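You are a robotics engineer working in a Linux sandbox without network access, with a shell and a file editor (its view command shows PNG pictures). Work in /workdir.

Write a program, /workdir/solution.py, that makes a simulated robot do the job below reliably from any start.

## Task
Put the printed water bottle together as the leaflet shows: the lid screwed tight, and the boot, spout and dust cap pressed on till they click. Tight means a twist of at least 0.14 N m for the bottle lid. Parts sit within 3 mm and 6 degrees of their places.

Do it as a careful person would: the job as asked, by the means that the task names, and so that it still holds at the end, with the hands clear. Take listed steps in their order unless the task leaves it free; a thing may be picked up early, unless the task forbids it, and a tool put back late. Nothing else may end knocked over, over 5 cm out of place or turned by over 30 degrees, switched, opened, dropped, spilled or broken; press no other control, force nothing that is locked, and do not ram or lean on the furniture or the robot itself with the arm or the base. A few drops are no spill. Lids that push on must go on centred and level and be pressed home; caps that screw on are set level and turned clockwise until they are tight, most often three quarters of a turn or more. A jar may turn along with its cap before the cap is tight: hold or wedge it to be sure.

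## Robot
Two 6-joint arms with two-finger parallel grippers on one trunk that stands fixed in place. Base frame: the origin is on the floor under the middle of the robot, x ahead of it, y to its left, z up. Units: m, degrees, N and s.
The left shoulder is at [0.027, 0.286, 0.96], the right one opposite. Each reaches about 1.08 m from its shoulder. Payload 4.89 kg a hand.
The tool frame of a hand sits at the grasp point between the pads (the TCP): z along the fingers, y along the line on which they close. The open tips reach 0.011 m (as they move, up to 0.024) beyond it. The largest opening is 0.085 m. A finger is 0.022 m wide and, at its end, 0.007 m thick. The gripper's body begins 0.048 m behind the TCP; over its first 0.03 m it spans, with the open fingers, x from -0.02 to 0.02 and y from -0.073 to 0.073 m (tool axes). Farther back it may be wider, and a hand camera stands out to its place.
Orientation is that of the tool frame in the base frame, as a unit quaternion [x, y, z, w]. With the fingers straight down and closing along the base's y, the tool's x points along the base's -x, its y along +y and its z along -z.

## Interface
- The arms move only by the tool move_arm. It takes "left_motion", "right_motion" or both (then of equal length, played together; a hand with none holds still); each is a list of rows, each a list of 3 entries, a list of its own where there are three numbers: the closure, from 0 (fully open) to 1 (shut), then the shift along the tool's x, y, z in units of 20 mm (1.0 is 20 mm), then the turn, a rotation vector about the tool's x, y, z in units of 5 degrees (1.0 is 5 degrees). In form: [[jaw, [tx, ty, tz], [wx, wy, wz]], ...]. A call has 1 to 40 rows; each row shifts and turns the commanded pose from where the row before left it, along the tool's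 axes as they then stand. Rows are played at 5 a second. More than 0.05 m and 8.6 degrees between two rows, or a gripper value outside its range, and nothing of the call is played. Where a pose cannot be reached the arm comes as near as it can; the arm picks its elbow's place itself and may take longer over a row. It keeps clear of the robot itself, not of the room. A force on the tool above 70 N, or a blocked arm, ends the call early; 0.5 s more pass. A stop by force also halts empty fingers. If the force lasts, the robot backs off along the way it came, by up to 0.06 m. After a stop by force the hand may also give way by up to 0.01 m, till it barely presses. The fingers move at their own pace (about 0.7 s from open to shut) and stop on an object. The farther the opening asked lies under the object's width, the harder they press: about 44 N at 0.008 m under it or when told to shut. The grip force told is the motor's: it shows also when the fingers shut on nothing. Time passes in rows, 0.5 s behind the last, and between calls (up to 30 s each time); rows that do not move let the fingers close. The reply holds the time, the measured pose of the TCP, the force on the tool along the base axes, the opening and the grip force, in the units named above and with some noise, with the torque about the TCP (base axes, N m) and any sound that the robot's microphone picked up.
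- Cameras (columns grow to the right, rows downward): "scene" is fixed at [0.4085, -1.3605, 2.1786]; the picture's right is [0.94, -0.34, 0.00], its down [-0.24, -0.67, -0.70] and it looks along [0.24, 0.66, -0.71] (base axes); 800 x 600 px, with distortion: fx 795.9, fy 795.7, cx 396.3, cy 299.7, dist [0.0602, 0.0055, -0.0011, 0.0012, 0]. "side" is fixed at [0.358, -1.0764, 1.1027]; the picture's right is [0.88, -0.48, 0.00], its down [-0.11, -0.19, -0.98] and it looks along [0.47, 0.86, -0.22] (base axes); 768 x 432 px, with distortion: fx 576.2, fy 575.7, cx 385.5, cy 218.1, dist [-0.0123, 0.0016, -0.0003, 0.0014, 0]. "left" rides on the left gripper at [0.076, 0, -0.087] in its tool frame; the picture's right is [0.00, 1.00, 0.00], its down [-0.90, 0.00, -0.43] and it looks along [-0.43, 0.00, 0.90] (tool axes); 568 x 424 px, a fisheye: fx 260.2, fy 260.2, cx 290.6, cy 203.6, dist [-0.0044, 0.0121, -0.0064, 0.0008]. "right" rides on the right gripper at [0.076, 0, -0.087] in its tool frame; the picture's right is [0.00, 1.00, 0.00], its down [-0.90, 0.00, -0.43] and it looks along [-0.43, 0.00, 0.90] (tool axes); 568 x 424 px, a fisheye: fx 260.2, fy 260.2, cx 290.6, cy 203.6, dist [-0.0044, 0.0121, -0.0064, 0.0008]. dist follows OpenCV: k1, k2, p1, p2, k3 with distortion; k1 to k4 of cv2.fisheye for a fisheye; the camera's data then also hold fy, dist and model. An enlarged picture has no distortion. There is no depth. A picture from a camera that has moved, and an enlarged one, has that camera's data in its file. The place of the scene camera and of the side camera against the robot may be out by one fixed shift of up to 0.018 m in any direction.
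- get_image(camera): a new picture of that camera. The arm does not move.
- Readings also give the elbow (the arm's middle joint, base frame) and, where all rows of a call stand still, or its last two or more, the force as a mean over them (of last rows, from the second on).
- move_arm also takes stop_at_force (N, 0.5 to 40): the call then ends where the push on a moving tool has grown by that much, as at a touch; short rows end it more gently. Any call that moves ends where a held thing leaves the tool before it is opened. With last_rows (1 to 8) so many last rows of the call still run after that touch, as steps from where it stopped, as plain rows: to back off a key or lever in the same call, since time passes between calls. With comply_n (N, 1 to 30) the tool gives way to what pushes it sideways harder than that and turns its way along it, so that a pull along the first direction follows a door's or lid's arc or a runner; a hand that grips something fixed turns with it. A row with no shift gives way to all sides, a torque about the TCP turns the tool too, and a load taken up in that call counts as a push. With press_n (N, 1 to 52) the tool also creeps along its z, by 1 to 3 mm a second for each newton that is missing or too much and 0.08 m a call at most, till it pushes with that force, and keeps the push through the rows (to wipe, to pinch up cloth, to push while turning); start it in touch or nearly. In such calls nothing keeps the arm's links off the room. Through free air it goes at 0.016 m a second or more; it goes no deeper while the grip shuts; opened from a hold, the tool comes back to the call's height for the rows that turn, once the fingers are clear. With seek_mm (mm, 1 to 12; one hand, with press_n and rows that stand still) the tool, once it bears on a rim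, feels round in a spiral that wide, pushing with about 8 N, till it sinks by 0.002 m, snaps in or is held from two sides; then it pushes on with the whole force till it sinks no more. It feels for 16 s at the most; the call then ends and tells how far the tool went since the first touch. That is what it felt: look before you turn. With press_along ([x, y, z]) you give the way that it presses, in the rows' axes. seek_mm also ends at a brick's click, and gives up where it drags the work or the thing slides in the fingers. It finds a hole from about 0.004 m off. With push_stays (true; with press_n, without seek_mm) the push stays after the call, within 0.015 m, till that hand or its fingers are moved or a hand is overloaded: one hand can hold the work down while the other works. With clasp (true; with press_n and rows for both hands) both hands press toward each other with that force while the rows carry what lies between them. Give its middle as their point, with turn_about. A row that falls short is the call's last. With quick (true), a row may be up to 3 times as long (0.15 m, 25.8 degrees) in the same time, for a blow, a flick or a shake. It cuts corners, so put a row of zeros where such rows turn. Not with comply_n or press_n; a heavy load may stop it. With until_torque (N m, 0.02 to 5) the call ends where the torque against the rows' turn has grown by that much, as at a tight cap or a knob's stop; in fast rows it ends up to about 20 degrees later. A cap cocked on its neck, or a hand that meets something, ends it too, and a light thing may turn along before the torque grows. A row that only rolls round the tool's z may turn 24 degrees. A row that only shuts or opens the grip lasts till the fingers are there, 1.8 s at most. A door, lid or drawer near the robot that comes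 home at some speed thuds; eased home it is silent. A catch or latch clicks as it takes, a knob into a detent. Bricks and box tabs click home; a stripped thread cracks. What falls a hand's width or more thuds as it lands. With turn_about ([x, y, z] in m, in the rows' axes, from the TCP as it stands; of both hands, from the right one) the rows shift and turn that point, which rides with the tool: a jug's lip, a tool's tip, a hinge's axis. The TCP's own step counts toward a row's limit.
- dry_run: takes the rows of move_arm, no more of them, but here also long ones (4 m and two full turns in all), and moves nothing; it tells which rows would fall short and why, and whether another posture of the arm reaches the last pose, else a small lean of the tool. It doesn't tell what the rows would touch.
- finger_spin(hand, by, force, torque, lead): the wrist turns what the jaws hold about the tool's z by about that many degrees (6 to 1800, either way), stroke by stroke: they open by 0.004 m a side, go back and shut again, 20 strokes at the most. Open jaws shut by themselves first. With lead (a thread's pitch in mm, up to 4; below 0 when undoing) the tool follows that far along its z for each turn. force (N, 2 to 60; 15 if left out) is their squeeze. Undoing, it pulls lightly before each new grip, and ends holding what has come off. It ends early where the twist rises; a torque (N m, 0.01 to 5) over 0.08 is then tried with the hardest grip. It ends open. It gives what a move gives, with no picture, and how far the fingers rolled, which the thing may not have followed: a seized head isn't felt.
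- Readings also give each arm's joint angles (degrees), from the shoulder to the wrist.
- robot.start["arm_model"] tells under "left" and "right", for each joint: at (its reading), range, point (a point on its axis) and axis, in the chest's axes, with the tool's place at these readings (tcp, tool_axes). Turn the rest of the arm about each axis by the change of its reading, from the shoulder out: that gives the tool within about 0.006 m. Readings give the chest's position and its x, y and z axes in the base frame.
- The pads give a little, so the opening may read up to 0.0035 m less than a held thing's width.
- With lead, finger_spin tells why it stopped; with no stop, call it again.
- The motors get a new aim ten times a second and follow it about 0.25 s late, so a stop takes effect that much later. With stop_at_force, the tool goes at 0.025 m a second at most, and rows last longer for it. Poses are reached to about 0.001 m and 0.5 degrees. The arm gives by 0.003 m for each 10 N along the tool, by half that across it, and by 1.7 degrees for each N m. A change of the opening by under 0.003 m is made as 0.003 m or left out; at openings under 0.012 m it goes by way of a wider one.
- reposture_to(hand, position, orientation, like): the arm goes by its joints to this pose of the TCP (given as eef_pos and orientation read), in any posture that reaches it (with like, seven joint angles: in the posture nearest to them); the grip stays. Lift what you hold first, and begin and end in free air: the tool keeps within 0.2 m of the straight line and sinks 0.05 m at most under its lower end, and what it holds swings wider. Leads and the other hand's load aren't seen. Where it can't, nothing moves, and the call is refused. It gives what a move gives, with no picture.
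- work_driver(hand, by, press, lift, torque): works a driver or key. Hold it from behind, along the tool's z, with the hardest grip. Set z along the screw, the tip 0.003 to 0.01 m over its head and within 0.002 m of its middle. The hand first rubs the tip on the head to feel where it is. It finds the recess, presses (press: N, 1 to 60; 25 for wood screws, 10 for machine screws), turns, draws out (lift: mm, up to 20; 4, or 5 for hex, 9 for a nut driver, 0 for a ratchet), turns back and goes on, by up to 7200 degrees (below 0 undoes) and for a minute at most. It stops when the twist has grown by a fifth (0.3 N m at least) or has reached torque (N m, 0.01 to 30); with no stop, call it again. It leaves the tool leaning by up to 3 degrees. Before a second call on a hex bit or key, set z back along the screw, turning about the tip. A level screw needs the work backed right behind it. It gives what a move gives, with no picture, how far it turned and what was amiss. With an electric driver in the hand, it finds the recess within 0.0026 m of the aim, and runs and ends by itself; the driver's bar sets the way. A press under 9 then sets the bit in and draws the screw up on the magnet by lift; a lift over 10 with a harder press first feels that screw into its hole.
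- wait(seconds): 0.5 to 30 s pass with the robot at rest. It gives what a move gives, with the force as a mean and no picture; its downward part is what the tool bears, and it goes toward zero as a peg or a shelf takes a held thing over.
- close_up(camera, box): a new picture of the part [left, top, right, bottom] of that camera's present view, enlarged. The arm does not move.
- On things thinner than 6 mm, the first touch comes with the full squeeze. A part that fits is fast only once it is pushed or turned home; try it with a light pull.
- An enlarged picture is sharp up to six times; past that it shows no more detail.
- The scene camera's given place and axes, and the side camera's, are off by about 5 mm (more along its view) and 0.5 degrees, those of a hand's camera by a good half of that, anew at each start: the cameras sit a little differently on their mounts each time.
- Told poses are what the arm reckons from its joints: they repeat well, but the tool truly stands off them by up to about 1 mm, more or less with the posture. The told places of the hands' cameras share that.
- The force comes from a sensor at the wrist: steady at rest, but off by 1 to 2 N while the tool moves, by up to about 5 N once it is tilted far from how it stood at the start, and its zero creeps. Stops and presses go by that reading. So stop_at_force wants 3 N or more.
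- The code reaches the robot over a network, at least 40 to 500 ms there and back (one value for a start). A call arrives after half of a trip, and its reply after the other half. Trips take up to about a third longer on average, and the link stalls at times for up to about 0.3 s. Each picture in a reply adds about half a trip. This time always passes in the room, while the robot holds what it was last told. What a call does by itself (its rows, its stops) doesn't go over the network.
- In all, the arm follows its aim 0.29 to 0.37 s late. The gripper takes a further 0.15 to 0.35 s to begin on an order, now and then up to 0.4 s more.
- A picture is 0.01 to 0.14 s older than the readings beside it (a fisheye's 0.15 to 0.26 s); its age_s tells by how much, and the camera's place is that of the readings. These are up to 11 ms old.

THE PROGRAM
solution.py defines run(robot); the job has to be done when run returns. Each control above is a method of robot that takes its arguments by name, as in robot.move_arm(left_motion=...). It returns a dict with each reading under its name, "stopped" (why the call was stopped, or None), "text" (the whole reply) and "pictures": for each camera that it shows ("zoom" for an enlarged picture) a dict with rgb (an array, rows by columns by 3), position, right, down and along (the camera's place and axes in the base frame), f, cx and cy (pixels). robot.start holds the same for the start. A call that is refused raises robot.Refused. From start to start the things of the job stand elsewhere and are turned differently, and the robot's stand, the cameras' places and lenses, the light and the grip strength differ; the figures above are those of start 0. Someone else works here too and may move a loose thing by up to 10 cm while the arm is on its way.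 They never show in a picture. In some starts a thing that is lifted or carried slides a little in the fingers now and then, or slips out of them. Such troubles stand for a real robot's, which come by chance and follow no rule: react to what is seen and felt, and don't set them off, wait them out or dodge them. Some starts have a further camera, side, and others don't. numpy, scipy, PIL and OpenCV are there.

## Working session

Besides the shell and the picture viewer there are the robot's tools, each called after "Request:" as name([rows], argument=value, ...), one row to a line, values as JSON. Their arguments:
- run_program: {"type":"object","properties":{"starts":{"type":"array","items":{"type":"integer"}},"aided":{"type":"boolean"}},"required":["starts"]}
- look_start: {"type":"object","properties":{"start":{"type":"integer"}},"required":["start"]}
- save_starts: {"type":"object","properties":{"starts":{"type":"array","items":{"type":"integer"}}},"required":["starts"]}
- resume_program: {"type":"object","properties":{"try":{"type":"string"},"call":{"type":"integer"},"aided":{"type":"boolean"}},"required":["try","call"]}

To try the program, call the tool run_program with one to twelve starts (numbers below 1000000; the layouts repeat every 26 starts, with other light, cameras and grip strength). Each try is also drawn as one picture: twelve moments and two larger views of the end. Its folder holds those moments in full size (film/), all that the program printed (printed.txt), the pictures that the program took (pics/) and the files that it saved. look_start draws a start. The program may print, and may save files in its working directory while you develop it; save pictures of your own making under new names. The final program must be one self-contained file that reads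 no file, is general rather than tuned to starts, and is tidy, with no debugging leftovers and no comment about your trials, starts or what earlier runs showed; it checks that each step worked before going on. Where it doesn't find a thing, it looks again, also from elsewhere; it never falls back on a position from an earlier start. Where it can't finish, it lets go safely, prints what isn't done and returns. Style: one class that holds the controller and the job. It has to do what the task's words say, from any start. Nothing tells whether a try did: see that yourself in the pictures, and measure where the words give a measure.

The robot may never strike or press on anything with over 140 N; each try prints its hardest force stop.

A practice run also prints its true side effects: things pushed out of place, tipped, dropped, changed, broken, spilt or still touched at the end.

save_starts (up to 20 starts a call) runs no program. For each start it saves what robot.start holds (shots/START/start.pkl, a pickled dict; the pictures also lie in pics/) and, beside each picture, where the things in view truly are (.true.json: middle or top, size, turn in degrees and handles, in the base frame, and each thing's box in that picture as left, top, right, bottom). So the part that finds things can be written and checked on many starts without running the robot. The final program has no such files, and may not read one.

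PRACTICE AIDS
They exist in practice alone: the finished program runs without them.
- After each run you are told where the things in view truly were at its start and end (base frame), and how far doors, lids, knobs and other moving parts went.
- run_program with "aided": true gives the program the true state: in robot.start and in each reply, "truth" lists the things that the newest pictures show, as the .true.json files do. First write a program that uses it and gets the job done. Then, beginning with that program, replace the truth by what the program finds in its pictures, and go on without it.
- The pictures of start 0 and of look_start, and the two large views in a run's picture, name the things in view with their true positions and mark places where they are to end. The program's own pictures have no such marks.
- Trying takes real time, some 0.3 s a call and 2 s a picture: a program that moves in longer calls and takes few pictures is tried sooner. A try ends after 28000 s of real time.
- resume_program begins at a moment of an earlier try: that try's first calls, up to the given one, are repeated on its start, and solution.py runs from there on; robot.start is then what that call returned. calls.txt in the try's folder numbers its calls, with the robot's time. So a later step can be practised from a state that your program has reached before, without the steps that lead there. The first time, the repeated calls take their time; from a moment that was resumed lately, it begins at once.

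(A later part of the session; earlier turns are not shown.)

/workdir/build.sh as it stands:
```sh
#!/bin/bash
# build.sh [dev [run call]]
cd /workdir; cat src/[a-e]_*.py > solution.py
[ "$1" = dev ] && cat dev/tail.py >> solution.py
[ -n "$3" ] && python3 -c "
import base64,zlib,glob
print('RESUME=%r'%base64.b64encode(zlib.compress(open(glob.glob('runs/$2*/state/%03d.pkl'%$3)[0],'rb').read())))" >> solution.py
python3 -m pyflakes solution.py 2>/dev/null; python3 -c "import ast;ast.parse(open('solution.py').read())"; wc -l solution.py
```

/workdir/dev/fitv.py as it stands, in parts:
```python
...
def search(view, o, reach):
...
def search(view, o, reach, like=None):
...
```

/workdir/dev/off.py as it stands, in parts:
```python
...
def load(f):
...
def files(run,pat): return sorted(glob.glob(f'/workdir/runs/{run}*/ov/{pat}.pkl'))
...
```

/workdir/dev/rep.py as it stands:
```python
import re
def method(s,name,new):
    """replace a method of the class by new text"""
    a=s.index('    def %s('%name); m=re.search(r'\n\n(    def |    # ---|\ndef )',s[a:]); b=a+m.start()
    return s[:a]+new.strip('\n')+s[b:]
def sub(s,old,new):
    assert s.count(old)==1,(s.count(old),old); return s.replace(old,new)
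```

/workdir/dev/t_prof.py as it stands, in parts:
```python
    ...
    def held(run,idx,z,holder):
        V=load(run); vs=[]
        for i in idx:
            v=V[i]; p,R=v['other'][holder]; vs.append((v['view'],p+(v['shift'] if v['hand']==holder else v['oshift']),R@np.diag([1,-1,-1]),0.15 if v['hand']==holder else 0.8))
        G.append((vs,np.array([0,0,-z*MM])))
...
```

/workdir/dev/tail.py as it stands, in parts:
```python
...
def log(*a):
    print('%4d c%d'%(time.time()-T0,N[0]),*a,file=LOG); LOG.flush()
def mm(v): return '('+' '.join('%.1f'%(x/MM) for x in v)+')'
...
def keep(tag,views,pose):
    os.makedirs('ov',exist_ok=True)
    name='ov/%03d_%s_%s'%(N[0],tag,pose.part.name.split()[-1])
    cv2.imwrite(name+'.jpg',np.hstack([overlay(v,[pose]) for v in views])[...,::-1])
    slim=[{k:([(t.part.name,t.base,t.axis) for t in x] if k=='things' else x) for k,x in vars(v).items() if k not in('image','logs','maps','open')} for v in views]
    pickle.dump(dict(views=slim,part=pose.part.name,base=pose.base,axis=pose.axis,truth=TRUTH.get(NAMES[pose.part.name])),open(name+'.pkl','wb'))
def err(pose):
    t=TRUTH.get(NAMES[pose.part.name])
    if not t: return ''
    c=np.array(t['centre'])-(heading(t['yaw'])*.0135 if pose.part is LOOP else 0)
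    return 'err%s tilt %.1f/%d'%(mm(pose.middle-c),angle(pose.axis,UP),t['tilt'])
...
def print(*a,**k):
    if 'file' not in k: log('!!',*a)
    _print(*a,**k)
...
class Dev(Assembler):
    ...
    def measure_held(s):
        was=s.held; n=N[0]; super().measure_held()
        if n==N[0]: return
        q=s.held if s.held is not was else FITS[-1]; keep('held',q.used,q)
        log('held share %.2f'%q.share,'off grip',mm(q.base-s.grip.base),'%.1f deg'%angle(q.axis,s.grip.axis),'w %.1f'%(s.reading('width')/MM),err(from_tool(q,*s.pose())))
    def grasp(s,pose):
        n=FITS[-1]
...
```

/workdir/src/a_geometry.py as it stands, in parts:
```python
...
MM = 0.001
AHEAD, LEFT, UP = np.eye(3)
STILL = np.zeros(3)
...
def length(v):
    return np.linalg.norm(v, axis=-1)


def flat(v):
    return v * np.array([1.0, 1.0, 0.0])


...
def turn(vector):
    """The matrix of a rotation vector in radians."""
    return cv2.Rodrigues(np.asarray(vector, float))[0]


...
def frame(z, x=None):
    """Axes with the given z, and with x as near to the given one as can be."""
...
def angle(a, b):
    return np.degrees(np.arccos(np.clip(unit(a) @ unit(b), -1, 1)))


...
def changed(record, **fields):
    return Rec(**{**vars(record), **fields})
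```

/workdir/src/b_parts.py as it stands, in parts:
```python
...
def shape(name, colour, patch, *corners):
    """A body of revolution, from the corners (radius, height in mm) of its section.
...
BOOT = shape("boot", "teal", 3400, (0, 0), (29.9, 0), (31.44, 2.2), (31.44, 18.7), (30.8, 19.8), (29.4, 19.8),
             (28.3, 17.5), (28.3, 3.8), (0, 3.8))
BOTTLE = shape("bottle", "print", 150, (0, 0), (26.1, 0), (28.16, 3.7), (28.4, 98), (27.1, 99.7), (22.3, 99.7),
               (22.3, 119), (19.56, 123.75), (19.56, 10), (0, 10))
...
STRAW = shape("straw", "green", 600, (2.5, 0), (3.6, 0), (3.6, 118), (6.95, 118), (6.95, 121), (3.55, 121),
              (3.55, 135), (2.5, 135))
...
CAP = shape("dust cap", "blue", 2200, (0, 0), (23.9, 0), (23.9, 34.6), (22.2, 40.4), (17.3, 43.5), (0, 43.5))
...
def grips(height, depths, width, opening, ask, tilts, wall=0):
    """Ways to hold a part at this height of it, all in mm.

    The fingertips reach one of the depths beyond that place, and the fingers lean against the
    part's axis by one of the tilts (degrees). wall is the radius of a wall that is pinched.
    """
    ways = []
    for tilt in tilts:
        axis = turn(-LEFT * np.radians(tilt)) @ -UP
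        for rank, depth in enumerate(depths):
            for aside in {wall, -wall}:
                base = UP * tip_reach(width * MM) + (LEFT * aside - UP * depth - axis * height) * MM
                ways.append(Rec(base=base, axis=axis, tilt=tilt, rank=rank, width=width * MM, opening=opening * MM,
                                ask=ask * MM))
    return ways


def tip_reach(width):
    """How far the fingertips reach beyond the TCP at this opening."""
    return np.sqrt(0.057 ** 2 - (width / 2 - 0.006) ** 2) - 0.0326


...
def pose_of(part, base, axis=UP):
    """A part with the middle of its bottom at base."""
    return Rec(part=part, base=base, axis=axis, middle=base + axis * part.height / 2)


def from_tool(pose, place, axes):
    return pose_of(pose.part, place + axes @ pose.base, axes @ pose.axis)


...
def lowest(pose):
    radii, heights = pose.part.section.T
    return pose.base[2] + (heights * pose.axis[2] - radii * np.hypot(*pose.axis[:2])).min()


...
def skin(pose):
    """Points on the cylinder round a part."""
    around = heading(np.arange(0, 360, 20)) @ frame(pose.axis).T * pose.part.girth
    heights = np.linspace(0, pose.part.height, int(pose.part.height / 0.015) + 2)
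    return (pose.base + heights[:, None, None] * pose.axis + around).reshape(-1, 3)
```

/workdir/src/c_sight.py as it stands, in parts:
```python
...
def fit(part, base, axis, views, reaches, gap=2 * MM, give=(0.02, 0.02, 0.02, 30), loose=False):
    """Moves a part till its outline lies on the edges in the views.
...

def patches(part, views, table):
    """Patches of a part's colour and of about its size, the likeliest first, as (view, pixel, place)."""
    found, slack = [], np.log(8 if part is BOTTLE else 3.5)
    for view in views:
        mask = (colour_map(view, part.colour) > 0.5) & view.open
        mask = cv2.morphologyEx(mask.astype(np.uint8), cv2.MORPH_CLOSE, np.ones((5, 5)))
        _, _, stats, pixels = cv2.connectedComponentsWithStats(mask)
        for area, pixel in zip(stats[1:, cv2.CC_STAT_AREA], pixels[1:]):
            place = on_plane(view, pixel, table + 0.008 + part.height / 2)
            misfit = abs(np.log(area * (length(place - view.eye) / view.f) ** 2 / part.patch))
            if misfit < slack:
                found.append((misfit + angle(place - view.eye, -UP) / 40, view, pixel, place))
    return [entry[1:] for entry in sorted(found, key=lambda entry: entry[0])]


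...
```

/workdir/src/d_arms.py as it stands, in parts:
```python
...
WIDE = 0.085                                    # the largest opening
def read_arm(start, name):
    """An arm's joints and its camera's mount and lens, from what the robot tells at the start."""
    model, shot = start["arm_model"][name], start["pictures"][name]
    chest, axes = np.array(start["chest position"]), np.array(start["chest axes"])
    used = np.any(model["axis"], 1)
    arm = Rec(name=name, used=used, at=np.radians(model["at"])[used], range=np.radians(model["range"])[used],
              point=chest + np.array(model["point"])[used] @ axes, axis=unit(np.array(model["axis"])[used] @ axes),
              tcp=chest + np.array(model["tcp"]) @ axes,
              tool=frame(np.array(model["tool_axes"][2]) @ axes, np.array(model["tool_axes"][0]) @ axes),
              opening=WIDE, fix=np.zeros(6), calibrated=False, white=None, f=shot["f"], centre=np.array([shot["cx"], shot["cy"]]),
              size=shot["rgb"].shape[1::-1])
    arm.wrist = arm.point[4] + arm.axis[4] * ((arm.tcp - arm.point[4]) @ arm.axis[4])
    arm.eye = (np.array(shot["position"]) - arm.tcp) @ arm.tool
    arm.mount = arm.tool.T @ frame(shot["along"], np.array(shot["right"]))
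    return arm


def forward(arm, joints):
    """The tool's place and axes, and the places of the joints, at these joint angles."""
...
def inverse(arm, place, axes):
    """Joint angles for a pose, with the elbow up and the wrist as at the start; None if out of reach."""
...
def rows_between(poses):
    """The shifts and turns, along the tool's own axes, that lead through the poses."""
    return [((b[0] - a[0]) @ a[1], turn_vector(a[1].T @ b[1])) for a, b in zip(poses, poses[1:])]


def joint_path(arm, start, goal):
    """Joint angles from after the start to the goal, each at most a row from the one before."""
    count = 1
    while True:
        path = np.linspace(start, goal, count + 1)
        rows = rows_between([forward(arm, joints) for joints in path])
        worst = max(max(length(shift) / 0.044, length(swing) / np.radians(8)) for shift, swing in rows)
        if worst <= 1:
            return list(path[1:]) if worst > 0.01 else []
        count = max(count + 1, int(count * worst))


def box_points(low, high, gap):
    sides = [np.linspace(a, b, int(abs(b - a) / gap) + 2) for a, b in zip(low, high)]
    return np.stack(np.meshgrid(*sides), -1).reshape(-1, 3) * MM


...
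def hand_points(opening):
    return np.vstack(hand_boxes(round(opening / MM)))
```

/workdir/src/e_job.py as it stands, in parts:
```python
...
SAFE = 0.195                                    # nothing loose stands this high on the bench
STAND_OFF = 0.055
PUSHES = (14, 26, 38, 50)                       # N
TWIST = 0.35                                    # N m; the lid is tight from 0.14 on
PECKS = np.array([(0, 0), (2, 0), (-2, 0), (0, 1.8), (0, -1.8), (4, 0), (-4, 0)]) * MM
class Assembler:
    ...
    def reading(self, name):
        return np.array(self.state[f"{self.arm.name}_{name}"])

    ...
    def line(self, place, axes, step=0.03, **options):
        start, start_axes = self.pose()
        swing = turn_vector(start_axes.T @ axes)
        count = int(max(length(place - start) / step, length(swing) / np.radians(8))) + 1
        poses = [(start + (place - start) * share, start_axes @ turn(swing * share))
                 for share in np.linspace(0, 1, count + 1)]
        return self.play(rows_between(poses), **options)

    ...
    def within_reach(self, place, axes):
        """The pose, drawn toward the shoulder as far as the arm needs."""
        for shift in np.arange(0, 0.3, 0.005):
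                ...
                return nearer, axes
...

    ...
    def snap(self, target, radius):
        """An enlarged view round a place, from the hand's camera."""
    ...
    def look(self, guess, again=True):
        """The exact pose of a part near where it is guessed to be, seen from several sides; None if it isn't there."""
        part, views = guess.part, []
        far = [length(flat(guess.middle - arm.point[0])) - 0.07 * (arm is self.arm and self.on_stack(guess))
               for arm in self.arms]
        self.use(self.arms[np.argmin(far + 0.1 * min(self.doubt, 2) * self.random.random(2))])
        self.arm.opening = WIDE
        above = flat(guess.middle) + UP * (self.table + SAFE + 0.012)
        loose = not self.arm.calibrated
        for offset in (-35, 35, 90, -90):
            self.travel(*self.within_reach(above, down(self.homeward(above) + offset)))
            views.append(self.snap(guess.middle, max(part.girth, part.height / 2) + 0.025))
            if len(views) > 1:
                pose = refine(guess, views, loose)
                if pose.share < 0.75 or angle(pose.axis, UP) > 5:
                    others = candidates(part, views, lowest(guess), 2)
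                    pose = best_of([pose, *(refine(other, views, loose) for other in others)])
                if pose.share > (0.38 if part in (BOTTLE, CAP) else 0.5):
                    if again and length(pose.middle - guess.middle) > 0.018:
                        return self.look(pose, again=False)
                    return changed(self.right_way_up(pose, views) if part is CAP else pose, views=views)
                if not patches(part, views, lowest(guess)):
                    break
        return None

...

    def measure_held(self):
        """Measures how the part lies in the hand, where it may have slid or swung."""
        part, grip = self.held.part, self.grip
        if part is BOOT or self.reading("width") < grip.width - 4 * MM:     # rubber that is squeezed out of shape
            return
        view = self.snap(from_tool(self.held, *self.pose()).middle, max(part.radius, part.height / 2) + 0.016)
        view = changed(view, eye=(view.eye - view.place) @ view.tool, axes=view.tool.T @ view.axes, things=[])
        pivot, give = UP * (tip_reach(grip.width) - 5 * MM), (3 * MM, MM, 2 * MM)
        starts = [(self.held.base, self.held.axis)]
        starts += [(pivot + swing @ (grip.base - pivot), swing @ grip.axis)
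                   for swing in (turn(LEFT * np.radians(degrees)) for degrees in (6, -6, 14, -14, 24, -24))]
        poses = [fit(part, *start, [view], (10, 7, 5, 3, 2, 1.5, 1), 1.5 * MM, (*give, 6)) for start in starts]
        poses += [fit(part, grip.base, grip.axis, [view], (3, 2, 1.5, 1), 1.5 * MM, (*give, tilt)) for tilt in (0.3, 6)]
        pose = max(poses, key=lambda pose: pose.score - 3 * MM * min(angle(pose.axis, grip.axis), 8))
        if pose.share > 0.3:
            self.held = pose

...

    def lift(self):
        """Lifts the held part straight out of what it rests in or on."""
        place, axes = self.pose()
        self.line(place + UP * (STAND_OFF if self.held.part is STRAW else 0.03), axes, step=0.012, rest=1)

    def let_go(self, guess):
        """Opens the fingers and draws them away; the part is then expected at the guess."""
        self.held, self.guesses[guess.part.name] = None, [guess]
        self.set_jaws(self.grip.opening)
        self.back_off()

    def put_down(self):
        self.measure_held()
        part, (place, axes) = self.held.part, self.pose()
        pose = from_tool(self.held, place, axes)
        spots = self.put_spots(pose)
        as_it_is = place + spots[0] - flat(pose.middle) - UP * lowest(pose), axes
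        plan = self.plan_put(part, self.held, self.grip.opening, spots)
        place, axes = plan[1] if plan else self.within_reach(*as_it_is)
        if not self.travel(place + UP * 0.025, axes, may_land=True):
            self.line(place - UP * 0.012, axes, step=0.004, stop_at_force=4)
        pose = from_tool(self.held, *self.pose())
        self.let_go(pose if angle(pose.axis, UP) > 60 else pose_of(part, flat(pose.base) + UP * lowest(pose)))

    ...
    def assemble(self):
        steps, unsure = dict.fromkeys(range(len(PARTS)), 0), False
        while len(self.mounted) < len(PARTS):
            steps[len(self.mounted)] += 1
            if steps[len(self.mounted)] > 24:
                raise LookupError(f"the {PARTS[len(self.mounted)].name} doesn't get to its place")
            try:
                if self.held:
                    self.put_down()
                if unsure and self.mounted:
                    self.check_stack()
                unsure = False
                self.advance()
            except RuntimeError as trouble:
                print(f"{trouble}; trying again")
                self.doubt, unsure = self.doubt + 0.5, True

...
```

View /workdir/m1.png

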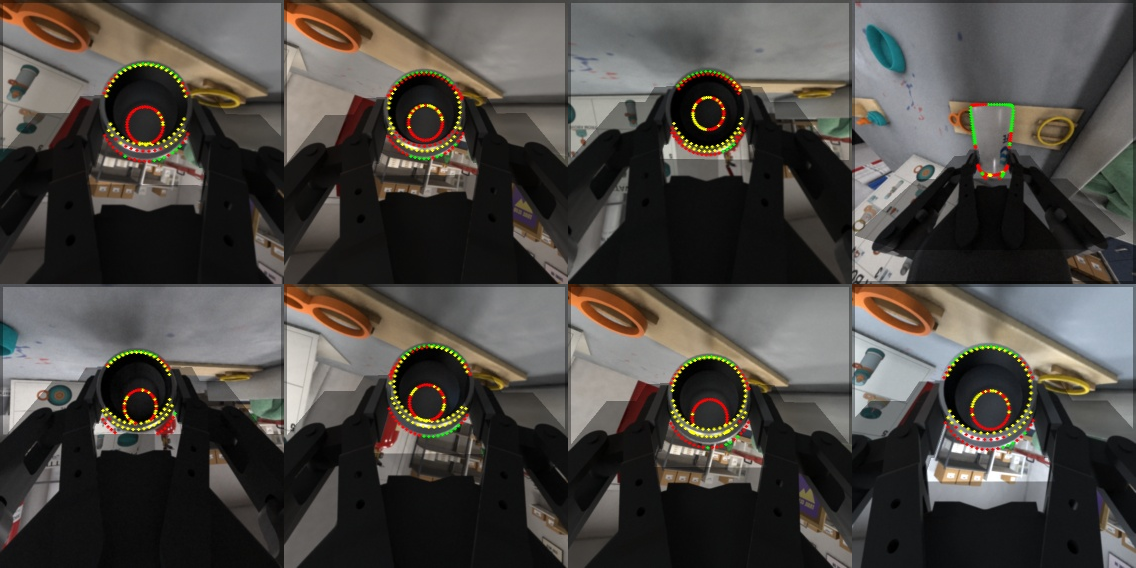

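```bash
cd /workdir; cp -r src old/src3; python3 - <<'E'
import sys; sys.path.insert(0,'dev')
from rep import *
s=open('src/d_arms.py').read()
a=s.index('def joint_path'); b=s.index('def box_points')
s=s[:a]+'''def joint_path(arm, way, pace):
    """Joint angles that lead from the first of the way through the others, at this share of the full speed."""
    path = list(way[:1])
    for goal in way[1:]:
        count, worst = 0, 1.001
        while worst > 1:
            count = max(count + 1, int(count * worst))
            leg = np.linspace(path[-1], goal, count + 1)
            worst = max(max(length(shift) / 0.044, length(swing) / np.radians(8)) / pace
                        for shift, swing in rows_between([forward(arm, joints) for joints in leg]))
        path += list(leg[1:]) * (worst > 0.01)
    return path[1:]


'''+s[b:]
s=s.replace("path += list(leg[1:]) * (worst > 0.01)","if worst > 0.01:\n            path += list(leg[1:])")
s=sub(s,'''              opening=WIDE, fix=np.zeros(6), calibrated=False, white=None, f=shot["f"], centre=np.array([shot["cx"], shot["cy"]]),
              size=shot["rgb"].shape[1::-1])''','''              opening=WIDE, fix=np.zeros(6), calibrated=False, white=None,
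              f=shot["f"], centre=np.array([shot["cx"], shot["cy"]]), size=shot["rgb"].shape[1::-1])''')
open('src/d_arms.py','w').write(s)

s=open('src/e_job.py').read()
s=method(s,'route','''
    def sunk(self, way, body, things):
        """The way, lowered all along as far as it stays clear, so that what slips from the hand doesn't fall far."""
        start, depths = self.pose()[0], []
        room = self.gaps(self.joints(), body, things)[1] - 2 * MM
        poses = [forward(self.arm, joints)[:2] for joints in way]
        for place, axes in poses:
            wanted = CLEARANCE, np.clip(room + length(flat(place - start)) / 4, 2 * MM, CLEARANCE)
            depths.append(0)
            for depth in np.arange(0.005, 0.3, 0.005):
                joints = inverse(self.arm, place - UP * depth, axes)
                if joints is None or np.less(self.gaps(joints, body, things), wanted).any():
                    break
                depths[-1] = depth
        return [inverse(self.arm, place - UP * min(depths[max(i - 1, 0):i + 2]), axes) if depths[i] else way[i]
                for i, (place, axes) in enumerate(poses)]

    def route(self, place, axes, low):
        """A clear way to a pose, high over everything or else as low as can be. A load goes slowly.

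        Gives the poses that lead to above the place, those that lead down to it, and whether the way is tight.
        """
        arm, pace = self.arm, 1 / 3 if self.held else 1
        body = np.vstack([hand_points(arm.opening), *([skin(self.held)] if self.held else [])])
        ends = [(end, tool, end[2] + (body @ tool[2]).min()) for end, tool in (self.pose(), (place, axes))]
        things, routes, start, goal = self.things(), [], self.joints(), inverse(arm, place, axes)
        if goal is None:
            raise RuntimeError("a place is out of reach")
        for height in (0.04, 0.08, 0.12, 0.16, 0.2) if low else (SAFE, SAFE + 0.05):
            level = max(self.table + height, ends[0][2] if self.held else 0)
            up, over = (inverse(arm, *self.within_reach(end + UP * max(0, level - bottom), tool))
                        for end, tool, bottom in ends)
            gaps = np.array([min(self.gaps(joints, body, things))
                             for joints in joint_path(arm, [start, up, over, goal], 1) or [goal]])
            routes.append((((1 - np.minimum(gaps / 0.03, 1)) ** 2).sum() + 2 * height, gaps.min(), [up, over]))
            if gaps.min() > 0.03:
                break
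        _, gap, way = min(routes, key=lambda route: route[0])
        if self.held:
            way = self.sunk(way[:1] + joint_path(arm, way, pace), body, things)
        across = joint_path(arm, [start, *way], pace)
        path = across + joint_path(arm, [way[-1], goal], pace)
        poses = [forward(arm, joints)[:2] for joints in path[:-1]] + [(place, axes)]
        return poses[:len(across)], poses[len(across):], gap <= 0
''')
s=sub(s,"STAND_OFF = 0.055\n","STAND_OFF = 0.055\nCLEARANCE = 0.024                               # of a load on its way\n")
s=method(s,'measure_held','''
    def measure_held(self):
        """Measures how the part lies in the hand, where it may have swung. Tells how far it has slid between the pads."""
        part, grip = self.held.part, self.grip
        if part is BOOT or self.reading("width") < grip.width - 4 * MM:     # rubber that is squeezed out of shape
            return 0
        view = self.snap(from_tool(self.held, *self.pose()).middle, max(part.radius, part.height / 2) + 0.016)
        view = changed(view, eye=(view.eye - view.place) @ view.tool, axes=view.tool.T @ view.axes, things=[])
        pose = fit_in_hand(self.held, grip, view)
        if pose.share > 0.3:
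            self.held = pose
        pinched = (grip.pivot - grip.base) @ grip.axis
        return length(self.held.base - grip.base + (self.held.axis - grip.axis) * pinched)
''')
s=method(s,'lift','''
    def lift(self):
        """Lifts the held part straight out of what it rests in or on. One that slides meanwhile is set back."""
        place, axes = self.pose()
        resting = from_tool(self.held, place, axes)
        self.line(place + UP * (STAND_OFF if resting.part is STRAW else 0.03), axes, step=0.008, rest=1)
        if self.measure_held() > 0.01 and self.doubt < 2:
            self.line(place, axes, step=0.004, stop_at_force=4)
            self.let_go(resting)
            raise RuntimeError(f"the {resting.part.name} slid in the fingers")
''')
s=sub(s,'''    def put_down(self):
        self.measure_held()
''','''    def put_down(self):
''')
s=sub(s,'''                if self.held:
                    self.put_down()
                if unsure''','''                if self.held:
                    self.measure_held()
                    self.put_down()
                if unsure''')
s=sub(s,'''                if pose.share > (0.38 if part in (BOTTLE, CAP) else 0.5):
''','''                sunken = self.foot is not None and lowest(pose) < self.table - 0.009
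                if pose.share > (0.55 if len(views) < 4 else 0.4) and not sunken:
''')
open('src/e_job.py','w').write(s)

s=open('src/c_sight.py').read()
s=sub(s,'''def patches(''','''def fit_in_hand(held, grip, view):
    """The pose of a held part, from a view in the tool's frame. It may have swung on the pads, or sunk between them."""
    part, give = held.part, (3 * MM, MM, 2 * MM)
    starts = [(held.base, held.axis)] + [(grip.base - view.tool[2] * sunk, grip.axis) for sunk in (0.013, 0.026)]
    starts += [(grip.pivot + swing @ (grip.base - grip.pivot), swing @ grip.axis)
               for swing in (turn(LEFT * np.radians(degrees)) for degrees in (6, -6, 14, -14, 24, -24))]
    poses = [fit(part, *start, [view], (10, 7, 5, 3, 2, 1.5, 1), 1.5 * MM, (*give, 6)) for start in starts]
    poses += [fit(part, grip.base, grip.axis, [view], (3, 2, 1.5, 1), 1.5 * MM, (*give, tilt)) for tilt in (0.3, 6)]
    return max(poses, key=lambda pose: pose.score - 3 * MM * min(angle(pose.axis, grip.axis), 8)
               - 2 * length(pose.middle - held.middle))


def patches(''')
open('src/c_sight.py','w').write(s)
s=open('src/b_parts.py').read()
s=sub(s,'''                base = UP * tip_reach(width * MM) + (LEFT * aside - UP * depth - axis * height) * MM
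                ways.append(Rec(base=base, axis=axis, tilt=tilt, rank=rank, width=width * MM, opening=opening * MM,
                                ask=ask * MM))''','''                tip = UP * tip_reach(width * MM)
                ways.append(Rec(base=tip + (LEFT * aside - UP * depth - axis * height) * MM, axis=axis, tilt=tilt,
                                pivot=tip - UP * 5 * MM, rank=rank, width=width * MM, opening=opening * MM,
                                ask=ask * MM))''')
open('src/b_parts.py','w').write(s)
E
cat > dev/t2.py <<'E'
import sys; sys.path.insert(0,'dev')
from off import *
import re
from multiprocessing import Pool
def one(f):
    p,V=load(f); v=V[0]
    c=int(f.split('/')[-1][:3]); L=open(f.split('/ov/')[0]+'/log.txt').read().split('\n')
    k=[i for i,l in enumerate(L) if ' c%d held'%c in l][0]
    g=[re.search(r'grip tilt (\S+) rank (\d)',l) for l in L[:k] if 'grip tilt' in l][-1]
    gs=[x for x in p.part.grips if x.tilt==int(g[1]) and x.rank==int(g[2])]
    grip=min(gs,key=lambda x:length(x.base-p.base))
    q=fit_in_hand(pose_of(p.part,grip.base,grip.axis),grip,v)
    pin=(grip.pivot-grip.base)@grip.axis; sl=length(q.base-grip.base+(q.axis-grip.axis)*pin)
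    e=(v.place+v.tool@q.middle-p.true) if p.true is not None else STILL
    return f[14:],sl,q.share,length(q.middle-p.middle),e
fs=[f for r in ('033','034','036','042') for f in files(r,'*_held_*')]
with Pool(8) as P: R=P.map(one,fs)
print(len(R))
for f,sl,sh,d,e in R:
    if sl>.004 or d>.0015: print(f,'slide %.1f share %.2f moved %.1f'%(sl/MM,sh,d/MM),mm(e))
E
nproc; OMP_NUM_THREADS=1 python3 dev/t2.py
```

```text
2
164
033_start0/ov/111_held_bottle.pkl slide 12.9 share 0.92 moved 0.0 (0.9 -0.5 0.1)
033_start0/ov/266_held_straw.pkl slide 1.2 share 0.63 moved 7.1 (0.5 0.9 -0.9)
033_start0/ov/311_held_straw.pkl slide 1.1 share 0.76 moved 1.7 (0.9 -0.0 -0.6)
033_start26/ov/254_held_straw.pkl slide 1.6 share 0.73 moved 6.4 (-0.4 -0.1 -2.0)
033_start26/ov/303_held_straw.pkl slide 0.5 share 0.79 moved 1.5 (-0.3 -0.8 -0.6)
034_start1/ov/105_held_bottle.pkl slide 4.2 share 0.45 moved 0.0 (3.0 1.1 -0.7)
034_start8/ov/121_held_bottle.pkl slide 4.1 share 0.36 moved 0.0 (5.3 0.5 -1.1)
034_start8/ov/286_held_straw.pkl slide 0.6 share 0.89 moved 1.6 (1.3 0.3 -0.0)
034_start9/ov/230_held_ring.pkl slide 4.2 share 0.95 moved 0.0 (-0.5 1.0 -0.7)
036_start12/ov/036_held_boot.pkl slide 0.0 share 0.00 moved 1164.8 (-16.5 -56.0 24.6)
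036_start12/ov/121_held_bottle.pkl slide 2.8 share 0.36 moved 3.8 (-0.2 -0.0 2.8)
036_start12/ov/332_held_spout.pkl slide 0.0 share 0.00 moved 1243.0 (-4.3 12.5 23.4)
036_start28/ov/035_held_boot.pkl slide 0.0 share 0.00 moved 1142.3 (15.8 57.4 25.0)
036_start31/ov/036_held_boot.pkl slide 0.0 share 0.00 moved 1150.2 (-1.0 -1.5 28.2)
036_start33/ov/036_held_boot.pkl slide 0.0 share 0.00 moved 1142.4 (-1.6 -0.7 28.7)
036_start6/ov/036_held_boot.pkl slide 0.0 share 0.00 moved 1160.2 (1.5 -7.3 21.2)
036_start6/ov/341_held_spout.pkl slide 0.0 share 0.00 moved 1315.1 (5.9 2.8 26.2)
036_start9/ov/036_held_boot.pkl slide 0.0 share 0.00 moved 1139.0 (-0.0 1.7 27.4)
036_start9/ov/337_held_spout.pkl slide 0.0 share 0.00 moved 1262.4 (-5.2 -43.1 3.0)
036_start9/ov/352_held_spout.pkl slide 0.0 share 0.00 moved 1129.6 (19.7 2.4 19.9)
036_start9/ov/367_held_spout.pkl slide 0.0 share 0.00 moved 1056.8 (-39.0 9.9 8.9)
036_start9/ov/442_held_cap.pkl slide 5.3 share 0.76 moved 0.0 (2.1 0.2 -0.6)
042_start27/ov/109_held_bottle.pkl slide 5.1 share 0.34 moved 0.0 (1.2 1.0 3.3)
042_start29/ov/109_held_bottle.pkl slide 34.4 share 0.79 moved 34.1 (3.6 2.2 -4.1)
042_start32/ov/109_held_bottle.pkl slide 10.3 share 0.81 moved 0.0 (10.0 0.4 -1.3)
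```

```bash
cd /workdir; python3 - <<'E'
import sys; sys.path.insert(0,'dev')
from rep import *
s=open('src/e_job.py').read()
s=sub(s,'''        return length(self.held.base - grip.base + (self.held.axis - grip.axis) * pinched)''','''        return (grip.base - self.held.base + (grip.axis - self.held.axis) * pinched) @ view.tool[2]''')
s=sub(s,'''"""Measures how the part lies in the hand, where it may have swung. Tells how far it has slid between the pads."""''','''"""Measures how the part lies in the hand. Tells how far it has slid down between the pads."""''')
open('src/e_job.py','w').write(s)
t=open('dev/tail.py').read()
t=sub(t,'''was=s.held; n=N[0]; super().measure_held()
        if n==N[0]: return
        q=s.held if s.held is not was else FITS[-1]; keep('held',q.used,q)
        log('held share %.2f'%q.share,''','''was=s.held; n=N[0]; r=super().measure_held()
        if n==N[0]: return r
        q=s.held if s.held is not was else FITS[-1]; keep('held',q.used,q)
        log('held share %.2f'%q.share,'sunk %.1f'%(r/MM),''')
t=sub(t,'''err(from_tool(q,*s.pose())))
    def grasp''','''err(from_tool(q,*s.pose()))); return r
    def route(s,place,axes,low):
        t=time.time(); a,d,tight=super().route(place,axes,low)
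        if s.held and len(a)>12:
            z=[lowest(from_tool(s.held,*p))-s.table for p in a]
            log('carry %d rows'%len(a),'tight' if tight else '','%.1fs'%(time.time()-t),' '.join('%d'%(x/MM) for x in z[::max(1,len(z)//12)]))
        return a,d,tight
    def grasp''')
open('dev/tail.py','w').write(t)
E
cat dev/an.py; ./build.sh dev; grep -n "joint_path" solution.py
```

```text
import sys,re,glob
# an.py RUN... : only the odd lines of the logs
for run in sys.argv[1:]:
  for f in sorted(glob.glob(f'/workdir/runs/{run}*/log.txt')):
    print('#',f.split('/')[-2]); last=''
    for l in open(f):
        l=re.sub(r'^ *\d+ c','c',l.rstrip()); l=re.sub(r'stopped in row \d+ \(.*? hand\): the force on the tool changed[^A-Z]*','STOP ',l)
        odd=any(k in l for k in('NONE','False','!!','recentre','let go','pop','thud','crack','end clock')) or ('survey' in l and not l.startswith(('c16 ','c17 ','c9')))
        m=re.search(r'err\((.*?)\) tilt (\S+)/(\S+)',l)
        if m:
            e=[abs(float(x)) for x in m[1].split()]
            odd|=max(e[:2])>2.2 or e[2]>3 or abs(float(m[2])-float(m[3]))>3.5
        m=re.search(r'share (\S+)',l); odd|=bool(m) and float(m[1])<.55
        m=re.search(r'grip tilt (\S+) rank (\d) .*gaps \((\S+) (\S+)\)',l); odd|=bool(m) and (m[1]!='0' or float(m[4])<5)
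        m=re.search(r'F \[(.*?)\]',l); odd|=bool(m) and max(abs(float(x)) for x in m[1].split(','))>(40 if re.search(r'\. \d+ \(',l) else 14)
        odd|='spin' in l and 'rose to' not in l
        if odd: print(l[:int(150)])
1482 solution.py
559:def joint_path(arm, way, pace):
769:                             for joints in joint_path(arm, [start, up, over, goal], 1) or [goal]])
775:            way = self.sunk(way[:1] + joint_path(arm, way, pace), body, things)
776:        across = joint_path(arm, [start, *way], pace)
777:        path = across + joint_path(arm, [way[-1], goal], pace)
```

```bash
cd /workdir; python3 - <<'E'
import sys; sys.path.insert(0,'dev')
from rep import *
s=open('src/e_job.py').read()
s=method(s,'sunk','''
    def sunk(self, way, body, things):
        """The way, lowered all along as far as it stays clear, so that what slips from the hand doesn't fall far."""
        start, room = self.pose()[0], self.gaps(self.joints(), body, things)[1] - 2 * MM
        columns = [[joints] for joints in way]
        for column in columns:
            place, axes, _ = forward(self.arm, column[0])
            wanted = CLEARANCE, np.clip(room + length(flat(place - start)) / 4, 2 * MM, CLEARANCE)
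            for depth in np.arange(0.005, 0.3, 0.005):
                joints = inverse(self.arm, place - UP * depth, axes)
                if joints is None or np.less(self.gaps(joints, body, things), wanted).any():
                    break
                column.append(joints)
        return [column[min(map(len, columns[max(i - 1, 0):i + 2])) - 1] for i, column in enumerate(columns)]
''')
open('src/e_job.py','w').write(s)
t=open('dev/an.py').read()
t=t.replace("'recentre',","'recentre','tight',")
open('dev/an.py','w').write(t)
E
./build.sh dev
```

```text
1480 solution.py
```

Request:
run_program(starts=[29,35,9,0], aided=true)

```text
start 29: the program ran to its end; ended at 976 s after 408 calls; force stops 0; side effects: none; picture: runs/043_start29/film.png
truly, at the start (base frame, m): bottle boot middle [0.866, -0.005, 0.75], turned 32.0 degrees; carry loop middle [0.887, 0.219, 0.76], turned -91.0 degrees; sealing ring middle [0.892, 0.409, 0.758], turned -91.0 degrees; drinking straw middle [0.863, -0.273, 0.815], turned -87.0 degrees; printed bottle middle [0.856, 0.333, 0.776], turned 19.0 degrees; bottle lid middle [0.897, -0.194, 0.761], turned 142.0 degrees; drinking spout middle [0.88, -0.32, 0.763], turned -47.0 degrees; dust cap middle [0.904, -0.395, 0.769], turned 48.0 degrees; bottle parts board middle [0.889, 0.307, 0.748], turned -91.0 degrees; small yellow t-shirt middle [0.747, 0.608, 0.775], its own corners (two of the hem, then the upper outer ends) [[0.669, 0.601, 0.745], [0.741, 0.611, 0.745], [0.798, 0.507, 0.745], [0.693, 0.683, 0.745]], the middle of its top edge [0.832, 0.583, 0.749], 21% lying open
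truly, at the end (base frame, m): bottle boot middle [0.749, -0.002, 0.75], turned 35.0 degrees; carry loop middle [0.76, -0.01, 0.848], turned -33.0 degrees; sealing ring middle [0.749, -0.003, 0.854], turned -166.0 degrees; drinking straw middle [0.749, -0.003, 0.833], turned -13.0 degrees; printed bottle middle [0.749, -0.002, 0.806], turned 150.0 degrees; bottle lid middle [0.749, -0.002, 0.87], turned 126.0 degrees; drinking spout middle [0.749, -0.002, 0.893], turned 89.0 degrees; dust cap middle [0.749, -0.002, 0.895], turned -103.0 degrees; small yellow t-shirt middle [0.747, 0.608, 0.775], its own corners (two of the hem, then the upper outer ends) [[0.669, 0.601, 0.745], [0.741, 0.611, 0.745], [0.798, 0.507, 0.745], [0.693, 0.683, 0.745]], the middle of its top edge [0.832, 0.583, 0.749], 21% lying open
the dust cap slipped out of the fingers; trying again
The bottle is put together.

start 35: the program ran to its end; ended at 1237 s after 454 calls; force stops 0; side effects: none; picture: runs/043_start35/film.png
truly, at the start (base frame, m): bottle boot middle [0.878, -0.035, 0.75], turned 16.0 degrees; carry loop middle [0.876, 0.158, 0.76], turned -92.0 degrees; sealing ring middle [0.884, 0.348, 0.758], turned -92.0 degrees; drinking straw middle [0.878, -0.326, 0.815], turned -90.0 degrees; printed bottle middle [0.841, 0.259, 0.776], turned -152.0 degrees; bottle lid middle [0.906, -0.223, 0.76], turned -172.0 degrees; drinking spout middle [0.88, -0.515, 0.752], turned 42.0 degrees; dust cap middle [0.823, -0.288, 0.767], turned 179.0 degrees; lid parts board middle [0.878, -0.35, 0.764], turned -90.0 degrees; small yellow t-shirt middle [0.747, 0.558, 0.775], its own corners (two of the hem, then the upper outer ends) [[0.669, 0.551, 0.745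], [0.741, 0.561, 0.745], [0.798, 0.457, 0.745], [0.693, 0.633, 0.745]], the middle of its top edge [0.832, 0.533, 0.749], 21% lying open; bottle parts board middle [0.88, 0.246, 0.748], turned -92.0 degrees; shirt tote middle [0.852, 0.545, 0.77], turned -90.0 degrees
truly, at the end (base frame, m): bottle boot middle [0.748, -0.006, 0.75], turned 43.0 degrees; carry loop middle [0.761, -0.008, 0.848], turned -8.0 degrees; sealing ring middle [0.748, -0.006, 0.855], turned -157.0 degrees; drinking straw middle [0.748, -0.007, 0.834], turned -68.0 degrees; printed bottle middle [0.748, -0.006, 0.806], turned -7.0 degrees; bottle lid middle [0.748, -0.006, 0.871], turned 156.0 degrees; drinking spout middle [0.748, -0.006, 0.893], turned -119.0 degrees; dust cap middle [0.748, -0.006, 0.895], turned -115.0 degrees; small yellow t-shirt middle [0.747, 0.558, 0.775], its own corners (two of the hem, then the upper outer ends) [[0.669, 0.551, 0.745], [0.741, 0.561, 0.745], [0.798, 0.457, 0.745], [0.693, 0.633, 0.745]], the middle of its top edge [0.832, 0.533, 0.749], 21% lying open
the boot slipped out of the fingers; trying again
the boot slipped out of the fingers; trying again
the carry loop slipped out of the fingers; trying again
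the spout slipped out of the fingers; trying again
The bottle is put together.

start 9: the program ran to its end; ended at 925 s after 408 calls; force stops 0; side effects: none; picture: runs/043_start9/film.png
truly, at the start (base frame, m): bottle boot middle [0.878, -0.035, 0.75], turned 16.0 degrees; carry loop middle [0.876, 0.158, 0.76], turned -92.0 degrees; sealing ring middle [0.884, 0.348, 0.758], turned -92.0 degrees; drinking straw middle [0.878, -0.326, 0.815], turned -90.0 degrees; printed bottle middle [0.841, 0.259, 0.776], turned -152.0 degrees; bottle lid middle [0.906, -0.223, 0.76], turned -172.0 degrees; drinking spout middle [0.88, -0.515, 0.752], turned 42.0 degrees; dust cap middle [0.823, -0.288, 0.767], turned 179.0 degrees; lid parts board middle [0.878, -0.35, 0.764], turned -90.0 degrees; small yellow t-shirt middle [0.747, 0.558, 0.775], its own corners (two of the hem, then the upper outer ends) [[0.669, 0.551, 0.745], [0.741, 0.561, 0.745], [0.798, 0.457, 0.745], [0.693, 0.633, 0.745]], the middle of its top edge [0.832, 0.533, 0.749], 21% lying open; bottle parts board middle [0.88, 0.246, 0.748], turned -92.0 degrees
truly, at the end (base frame, m): bottle boot middle [0.747, -0.001, 0.75], turned 32.0 degrees; carry loop middle [0.761, -0.004, 0.848], turned -15.0 degrees; sealing ring middle [0.747, -0.001, 0.854], turned 179.0 degrees; drinking straw middle [0.747, -0.001, 0.833], turned -29.0 degrees; printed bottle middle [0.747, -0.001, 0.806], turned -36.0 degrees; bottle lid middle [0.747, -0.001, 0.87], turned 134.0 degrees; drinking spout middle [0.747, -0.001, 0.893], turned 27.0 degrees; dust cap middle [0.747, -0.001, 0.895], turned -118.0 degrees; small yellow t-shirt middle [0.747, 0.558, 0.775], its own corners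 (two of the hem, then the upper outer ends) [[0.669, 0.551, 0.745], [0.741, 0.561, 0.745], [0.798, 0.457, 0.745], [0.693, 0.633, 0.745]], the middle of its top edge [0.832, 0.533, 0.749], 21% lying open
the fingers missed the sealing ring; trying again
The bottle is put together.

start 0: the program ran to its end; ended at 872 s after 401 calls; force stops 0; side effects: none; picture: runs/043_start0/film.png
truly, at the start (base frame, m): bottle boot middle [0.86, -0.106, 0.75], turned -6.0 degrees; carry loop middle [0.891, 0.109, 0.76], turned -83.0 degrees; sealing ring middle [0.869, 0.297, 0.758], turned -83.0 degrees; drinking straw middle [0.873, -0.38, 0.815], turned -88.0 degrees; printed bottle middle [0.879, 0.21, 0.81], turned -83.0 degrees; bottle lid middle [0.827, -0.263, 0.758], turned -111.0 degrees; drinking spout middle [0.903, -0.298, 0.763], turned 81.0 degrees; dust cap middle [0.927, -0.537, 0.766], turned -15.0 degrees; bottle parts board middle [0.881, 0.196, 0.748], turned -83.0 degrees
truly, at the end (base frame, m): 
the sealing ring slipped out of the fingers; trying again
the fingers met something at the sealing ring; trying again
the fingers met something at the sealing ring; trying again
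the sealing ring slipped out of the fingers; trying again
there is no room for the fingers at the sealing ring; trying again
there is no room for the fingers at the sealing ring; trying again
there is no room for the fingers at the sealing ring; trying again
there is no room for the fingers at the sealing ring; trying again
there is no room for the fingers at the sealing ring; trying again
there is no room for the fingers at the sealing ring; trying again
there is no room for the fingers at the sealing ring; trying again
there is no room for the fingers at the sealing ring; trying again
there is no room for the fingers at the sealing ring; trying again
there is no room for the fingers at the sealing ring; trying again
there is no room for the fingers at the sealing ring; trying again
there is no room for the fingers at the sealing ring; trying again
there is no room for the fingers at the sealing ring; trying again
there is no room for the fingers at the sealing ring; trying again
there is no room for the fingers at the sealing ring; trying again
there is no room for the fingers at the sealing ring; trying again
there is no room for the fingers at the sealing ring; trying again
there is no room for the fingers at the sealing ring; trying again
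there is no room for the fingers at the sealing ring; trying again
there is no room for the fingers at the sealing ring; trying again
Not done: sealing ring, lid, straw, spout, dust cap; the sealing ring doesn't get to its place.
```

```bash
cd /workdir; sed -n '/== sealing/,$p' runs/043_start0/log.txt | grep -v "==" | cut -c1-170 | head -50; grep "carry " runs/043_start29/log.txt | grep rows | cut -c1-120
```

```text
 353 c164 look sealing ring left OK 2 (869.7 296.9 758.5) share 0.99 err(0.7 -0.1 0.5) tilt 0.8/0 
 354 c164 grip tilt 0 rank 0 tool 0 q6 1 gaps (8.4 18.7)
 364 c169 stand-off share 0.97 err(0.1 0.1 -1.5) tilt 0.1/3 w 6.1
 368 c171 held share 0.90 sunk -0.8 off grip (-1.2 0.1 -0.8) 3.0 deg w 6.1 err(1.3 -0.2 0.3) tilt 3.0/3
 369 c171 carry 32 rows  0.4s 35 35 35 35 35 35 60 65 78 105 125 137 142 150 155 155
 372 c172    .  (855.9 171.1 801.7) F [0.4, 0.2, -0.2] w 0.0 stopped in row 9 (left hand): the held thing left the tool; the commanded p 
 372 c172 !! the sealing ring slipped out of the fingers; trying again
 381 c176 look bottle left OK 2 (748.3 -2.8 805.3) share 0.71 err(0.3 -0.8 -0.7) tilt 0.5/0 vs seat (-1.0 -0.4 -1.4)
 388 c180 recentre
 395 c184 look sealing ring left OK 2 (864.2 232.5 750.3) share 0.98 err(1.2 -0.5 0.3) tilt 1.1/0 
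 395 c184 grip tilt 0 rank 0 tool 0 q6 32 gaps (0.3 21.1)
 406 c188    .  (852.3 253.6 779.6) F [-0.3, 0.0, 1.0] w 19.9 stopped in row 12 (left hand): the force on the tool changed by as much as  
 407 c189 stand-off share 0.97 err(1.5 -0.2 0.5) tilt 0.0/0 w 19.9
 407 c189 !! the fingers met something at the sealing ring; trying again
 416 c193 look bottle left OK 2 (748.4 -2.7 805.4) share 0.72 err(0.4 -0.7 -0.6) tilt 0.5/0 vs seat (-0.3 0.4 -1.3)
 423 c197 look sealing ring left OK 2 (864.4 232.4 750.0) share 0.98 err(1.4 -0.6 -0.0) tilt 0.7/0 
 423 c197 grip tilt 0 rank 1 tool 0 q6 32 gaps (1.1 21.2)
 433 c201    .  (851.6 253.3 779.6) F [-0.8, -0.6, 0.8] w 19.9 stopped in row 11 (left hand): the force on the tool changed by as much as  
 434 c202 stand-off share 0.97 err(1.5 -0.2 0.2) tilt 0.2/0 w 19.9
 434 c202 !! the fingers met something at the sealing ring; trying again
 443 c206 look bottle left OK 2 (748.3 -2.6 805.4) share 0.71 err(0.3 -0.6 -0.6) tilt 0.5/0 vs seat (-0.6 0.2 -1.3)
 450 c210 look sealing ring left OK 2 (864.2 232.4 751.2) share 0.98 err(1.2 -0.6 1.2) tilt 2.2/0 
 450 c210 grip tilt 0 rank 0 tool 0 q6 35 gaps (1.1 62.0)
 462 c215 stand-off share 0.96 err(-0.7 -0.2 -0.0) tilt 0.3/1 w 6.1
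 465 c217 held share 0.94 sunk -0.5 off grip (-0.9 -0.3 -0.5) 0.1 deg w 6.1 err(0.4 0.2 0.4) tilt 0.4/1
 465 c217 carry 27 rows  0.3s 35 35 35 45 45 60 71 93 117 135 140 155 155 154
 472 c218    .  (806.8 11.2 922.0) F [-0.2, 0.4, -0.1] w 0.0 stopped in row 25 (left hand): the held thing left the tool; the commanded  thud
 472 c218 !! the sealing ring slipped out of the fingers; trying again
 480 c222 look bottle left OK 2 (748.3 -2.8 805.2) share 0.65 err(0.3 -0.8 -0.8) tilt 0.6/0 vs seat (-0.7 -0.2 -1.5)
 487 c226 recentre
 498 c231 look sealing ring right OK 2 (816.4 18.6 743.2) share 0.91 err(-48.6 -214.4 -37.8) tilt 1.9/1 
 498 c231 !! there is no room for the fingers at the sealing ring; trying again
 507 c235 look bottle right OK 2 (747.9 -2.4 806.1) share 0.72 err(-0.1 -0.4 0.1) tilt 0.3/0 vs seat (-0.6 0.3 -0.6)
 519 c240 look sealing ring left OK 2 (816.6 17.9 744.1) share 0.98 err(-48.4 -215.1 -36.9) tilt 2.1/1 
 520 c240 !! there is no room for the fingers at the sealing ring; trying again
 528 c244 look bottle left OK 2 (748.4 -2.6 805.4) share 0.68 err(0.4 -0.6 -0.6) tilt 0.4/0 vs seat (0.2 0.1 -1.3)
 535 c248 look sealing ring left OK 2 (816.8 18.1 744.0) share 0.98 err(-48.2 -214.9 -37.0) tilt 2.4/1 
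 536 c248 !! there is no room for the fingers at the sealing ring; trying again
 543 c252 look bottle left OK 2 (748.3 -2.5 805.5) share 0.72 err(0.3 -0.5 -0.5) tilt 0.5/0 vs seat (-0.7 0.3 -1.2)
 555 c257 look sealing ring right OK 2 (816.6 18.5 742.3) share 0.91 err(-48.4 -214.5 -38.7) tilt 0.9/1 
 555 c257 !! there is no room for the fingers at the sealing ring; trying again
 567 c262 look bottle left OK 2 (748.3 -2.6 805.3) share 0.72 err(0.3 -0.6 -0.7) tilt 0.5/0 vs seat (-0.5 0.0 -1.4)
 573 c266 look sealing ring left OK 2 (816.8 18.0 743.0) share 0.98 err(-48.2 -215.0 -38.0) tilt 1.4/1 
 573 c266 !! there is no room for the fingers at the sealing ring; trying again
 581 c270 look bottle left OK 2 (748.3 -2.6 805.4) share 0.68 err(0.3 -0.6 -0.6) tilt 0.5/0 vs seat (-0.4 0.4 -1.3)
 593 c275 look sealing ring right OK 2 (816.5 18.4 743.1) share 0.91 err(-48.5 -214.6 -37.9) tilt 1.6/1 
 593 c275 !! there is no room for the fingers at the sealing ring; trying again
 601 c279 look bottle right OK 2 (747.9 -2.6 806.1) share 0.73 err(-0.1 -0.6 0.1) tilt 0.3/0 vs seat (-0.5 -0.3 -0.6)
 607 c283 look sealing ring right OK 2 (816.5 18.4 742.3) share 0.91 err(-48.5 -214.6 -38.7) tilt 1.0/1 
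 608 c283 !! there is no room for the fingers at the sealing ring; trying again
  94 c36 carry 14 rows  0.1s 25 25 26 26 26 26 27 27 26 26 26 26 25 25
 246 c108 carry 48 rows  0.5s 40 38 39 43 43 56 52 52 52 56 55 33
 292 c125 carry 18 rows  0.1s 25 25 26 27 28 28 29 24 24 25 35 45 45 45 45 45 45 44
 300 c127 carry 24 rows  0.3s 45 45 45 45 45 45 45 45 45 45 45 45
 380 c159 carry 29 rows  0.3s 35 35 35 35 35 47 72 85 112 140 155 155 155 155 154
 392 c162 carry 24 rows  0.1s 145 145 145 145 150 150 150 150 150 150 155 155
 455 c190 carry 39 rows  0.6s 35 35 35 35 35 35 35 55 78 117 140 150 155
 472 c193 carry 24 rows  0.1s 145 145 145 145 150 150 150 150 155 155 155 155
 535 c219 carry 24 rows  0.2s 34 35 35 45 65 78 105 130 140 147 155 155
 546 c222 carry 24 rows  0.1s 145 145 150 150 150 150 150 150 155 155 155 155
 860 c268 carry 33 rows  0.3s 65 72 75 65 38 36 38 32 30 28 55 82 109 136 144 152 160
 871 c270 carry 24 rows  0.2s 160 160 165 165 165 165 165 165 170 170 170 170
 945 c296 carry 40 rows  0.3s 51 71 81 81 81 49 36 52 74 91 122 140 166 176
 958 c299 carry 25 rows  0.1s 164 172 180 180 185 185 185 185 185 185 185 185 189
1021 c327 carry 46 rows  0.3s 34 46 69 80 80 81 81 54 37 45 78 110 133 155 173 184
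1066 c348 carry 60 rows  1.4s 40 87 61 30 28 31 31 31 31 29 30 30
1123 c365 carry 44 rows  0.4s 29 30 27 26 25 26 29 28 28 25 29 29 30 28 31
1170 c382 carry 25 rows  0.3s 25 45 57 85 111 132 140 156 181 190 194 197 194
1182 c385 carry 24 rows  0.1s 184 184 184 189 189 189 189 189 189 194 194 194
```

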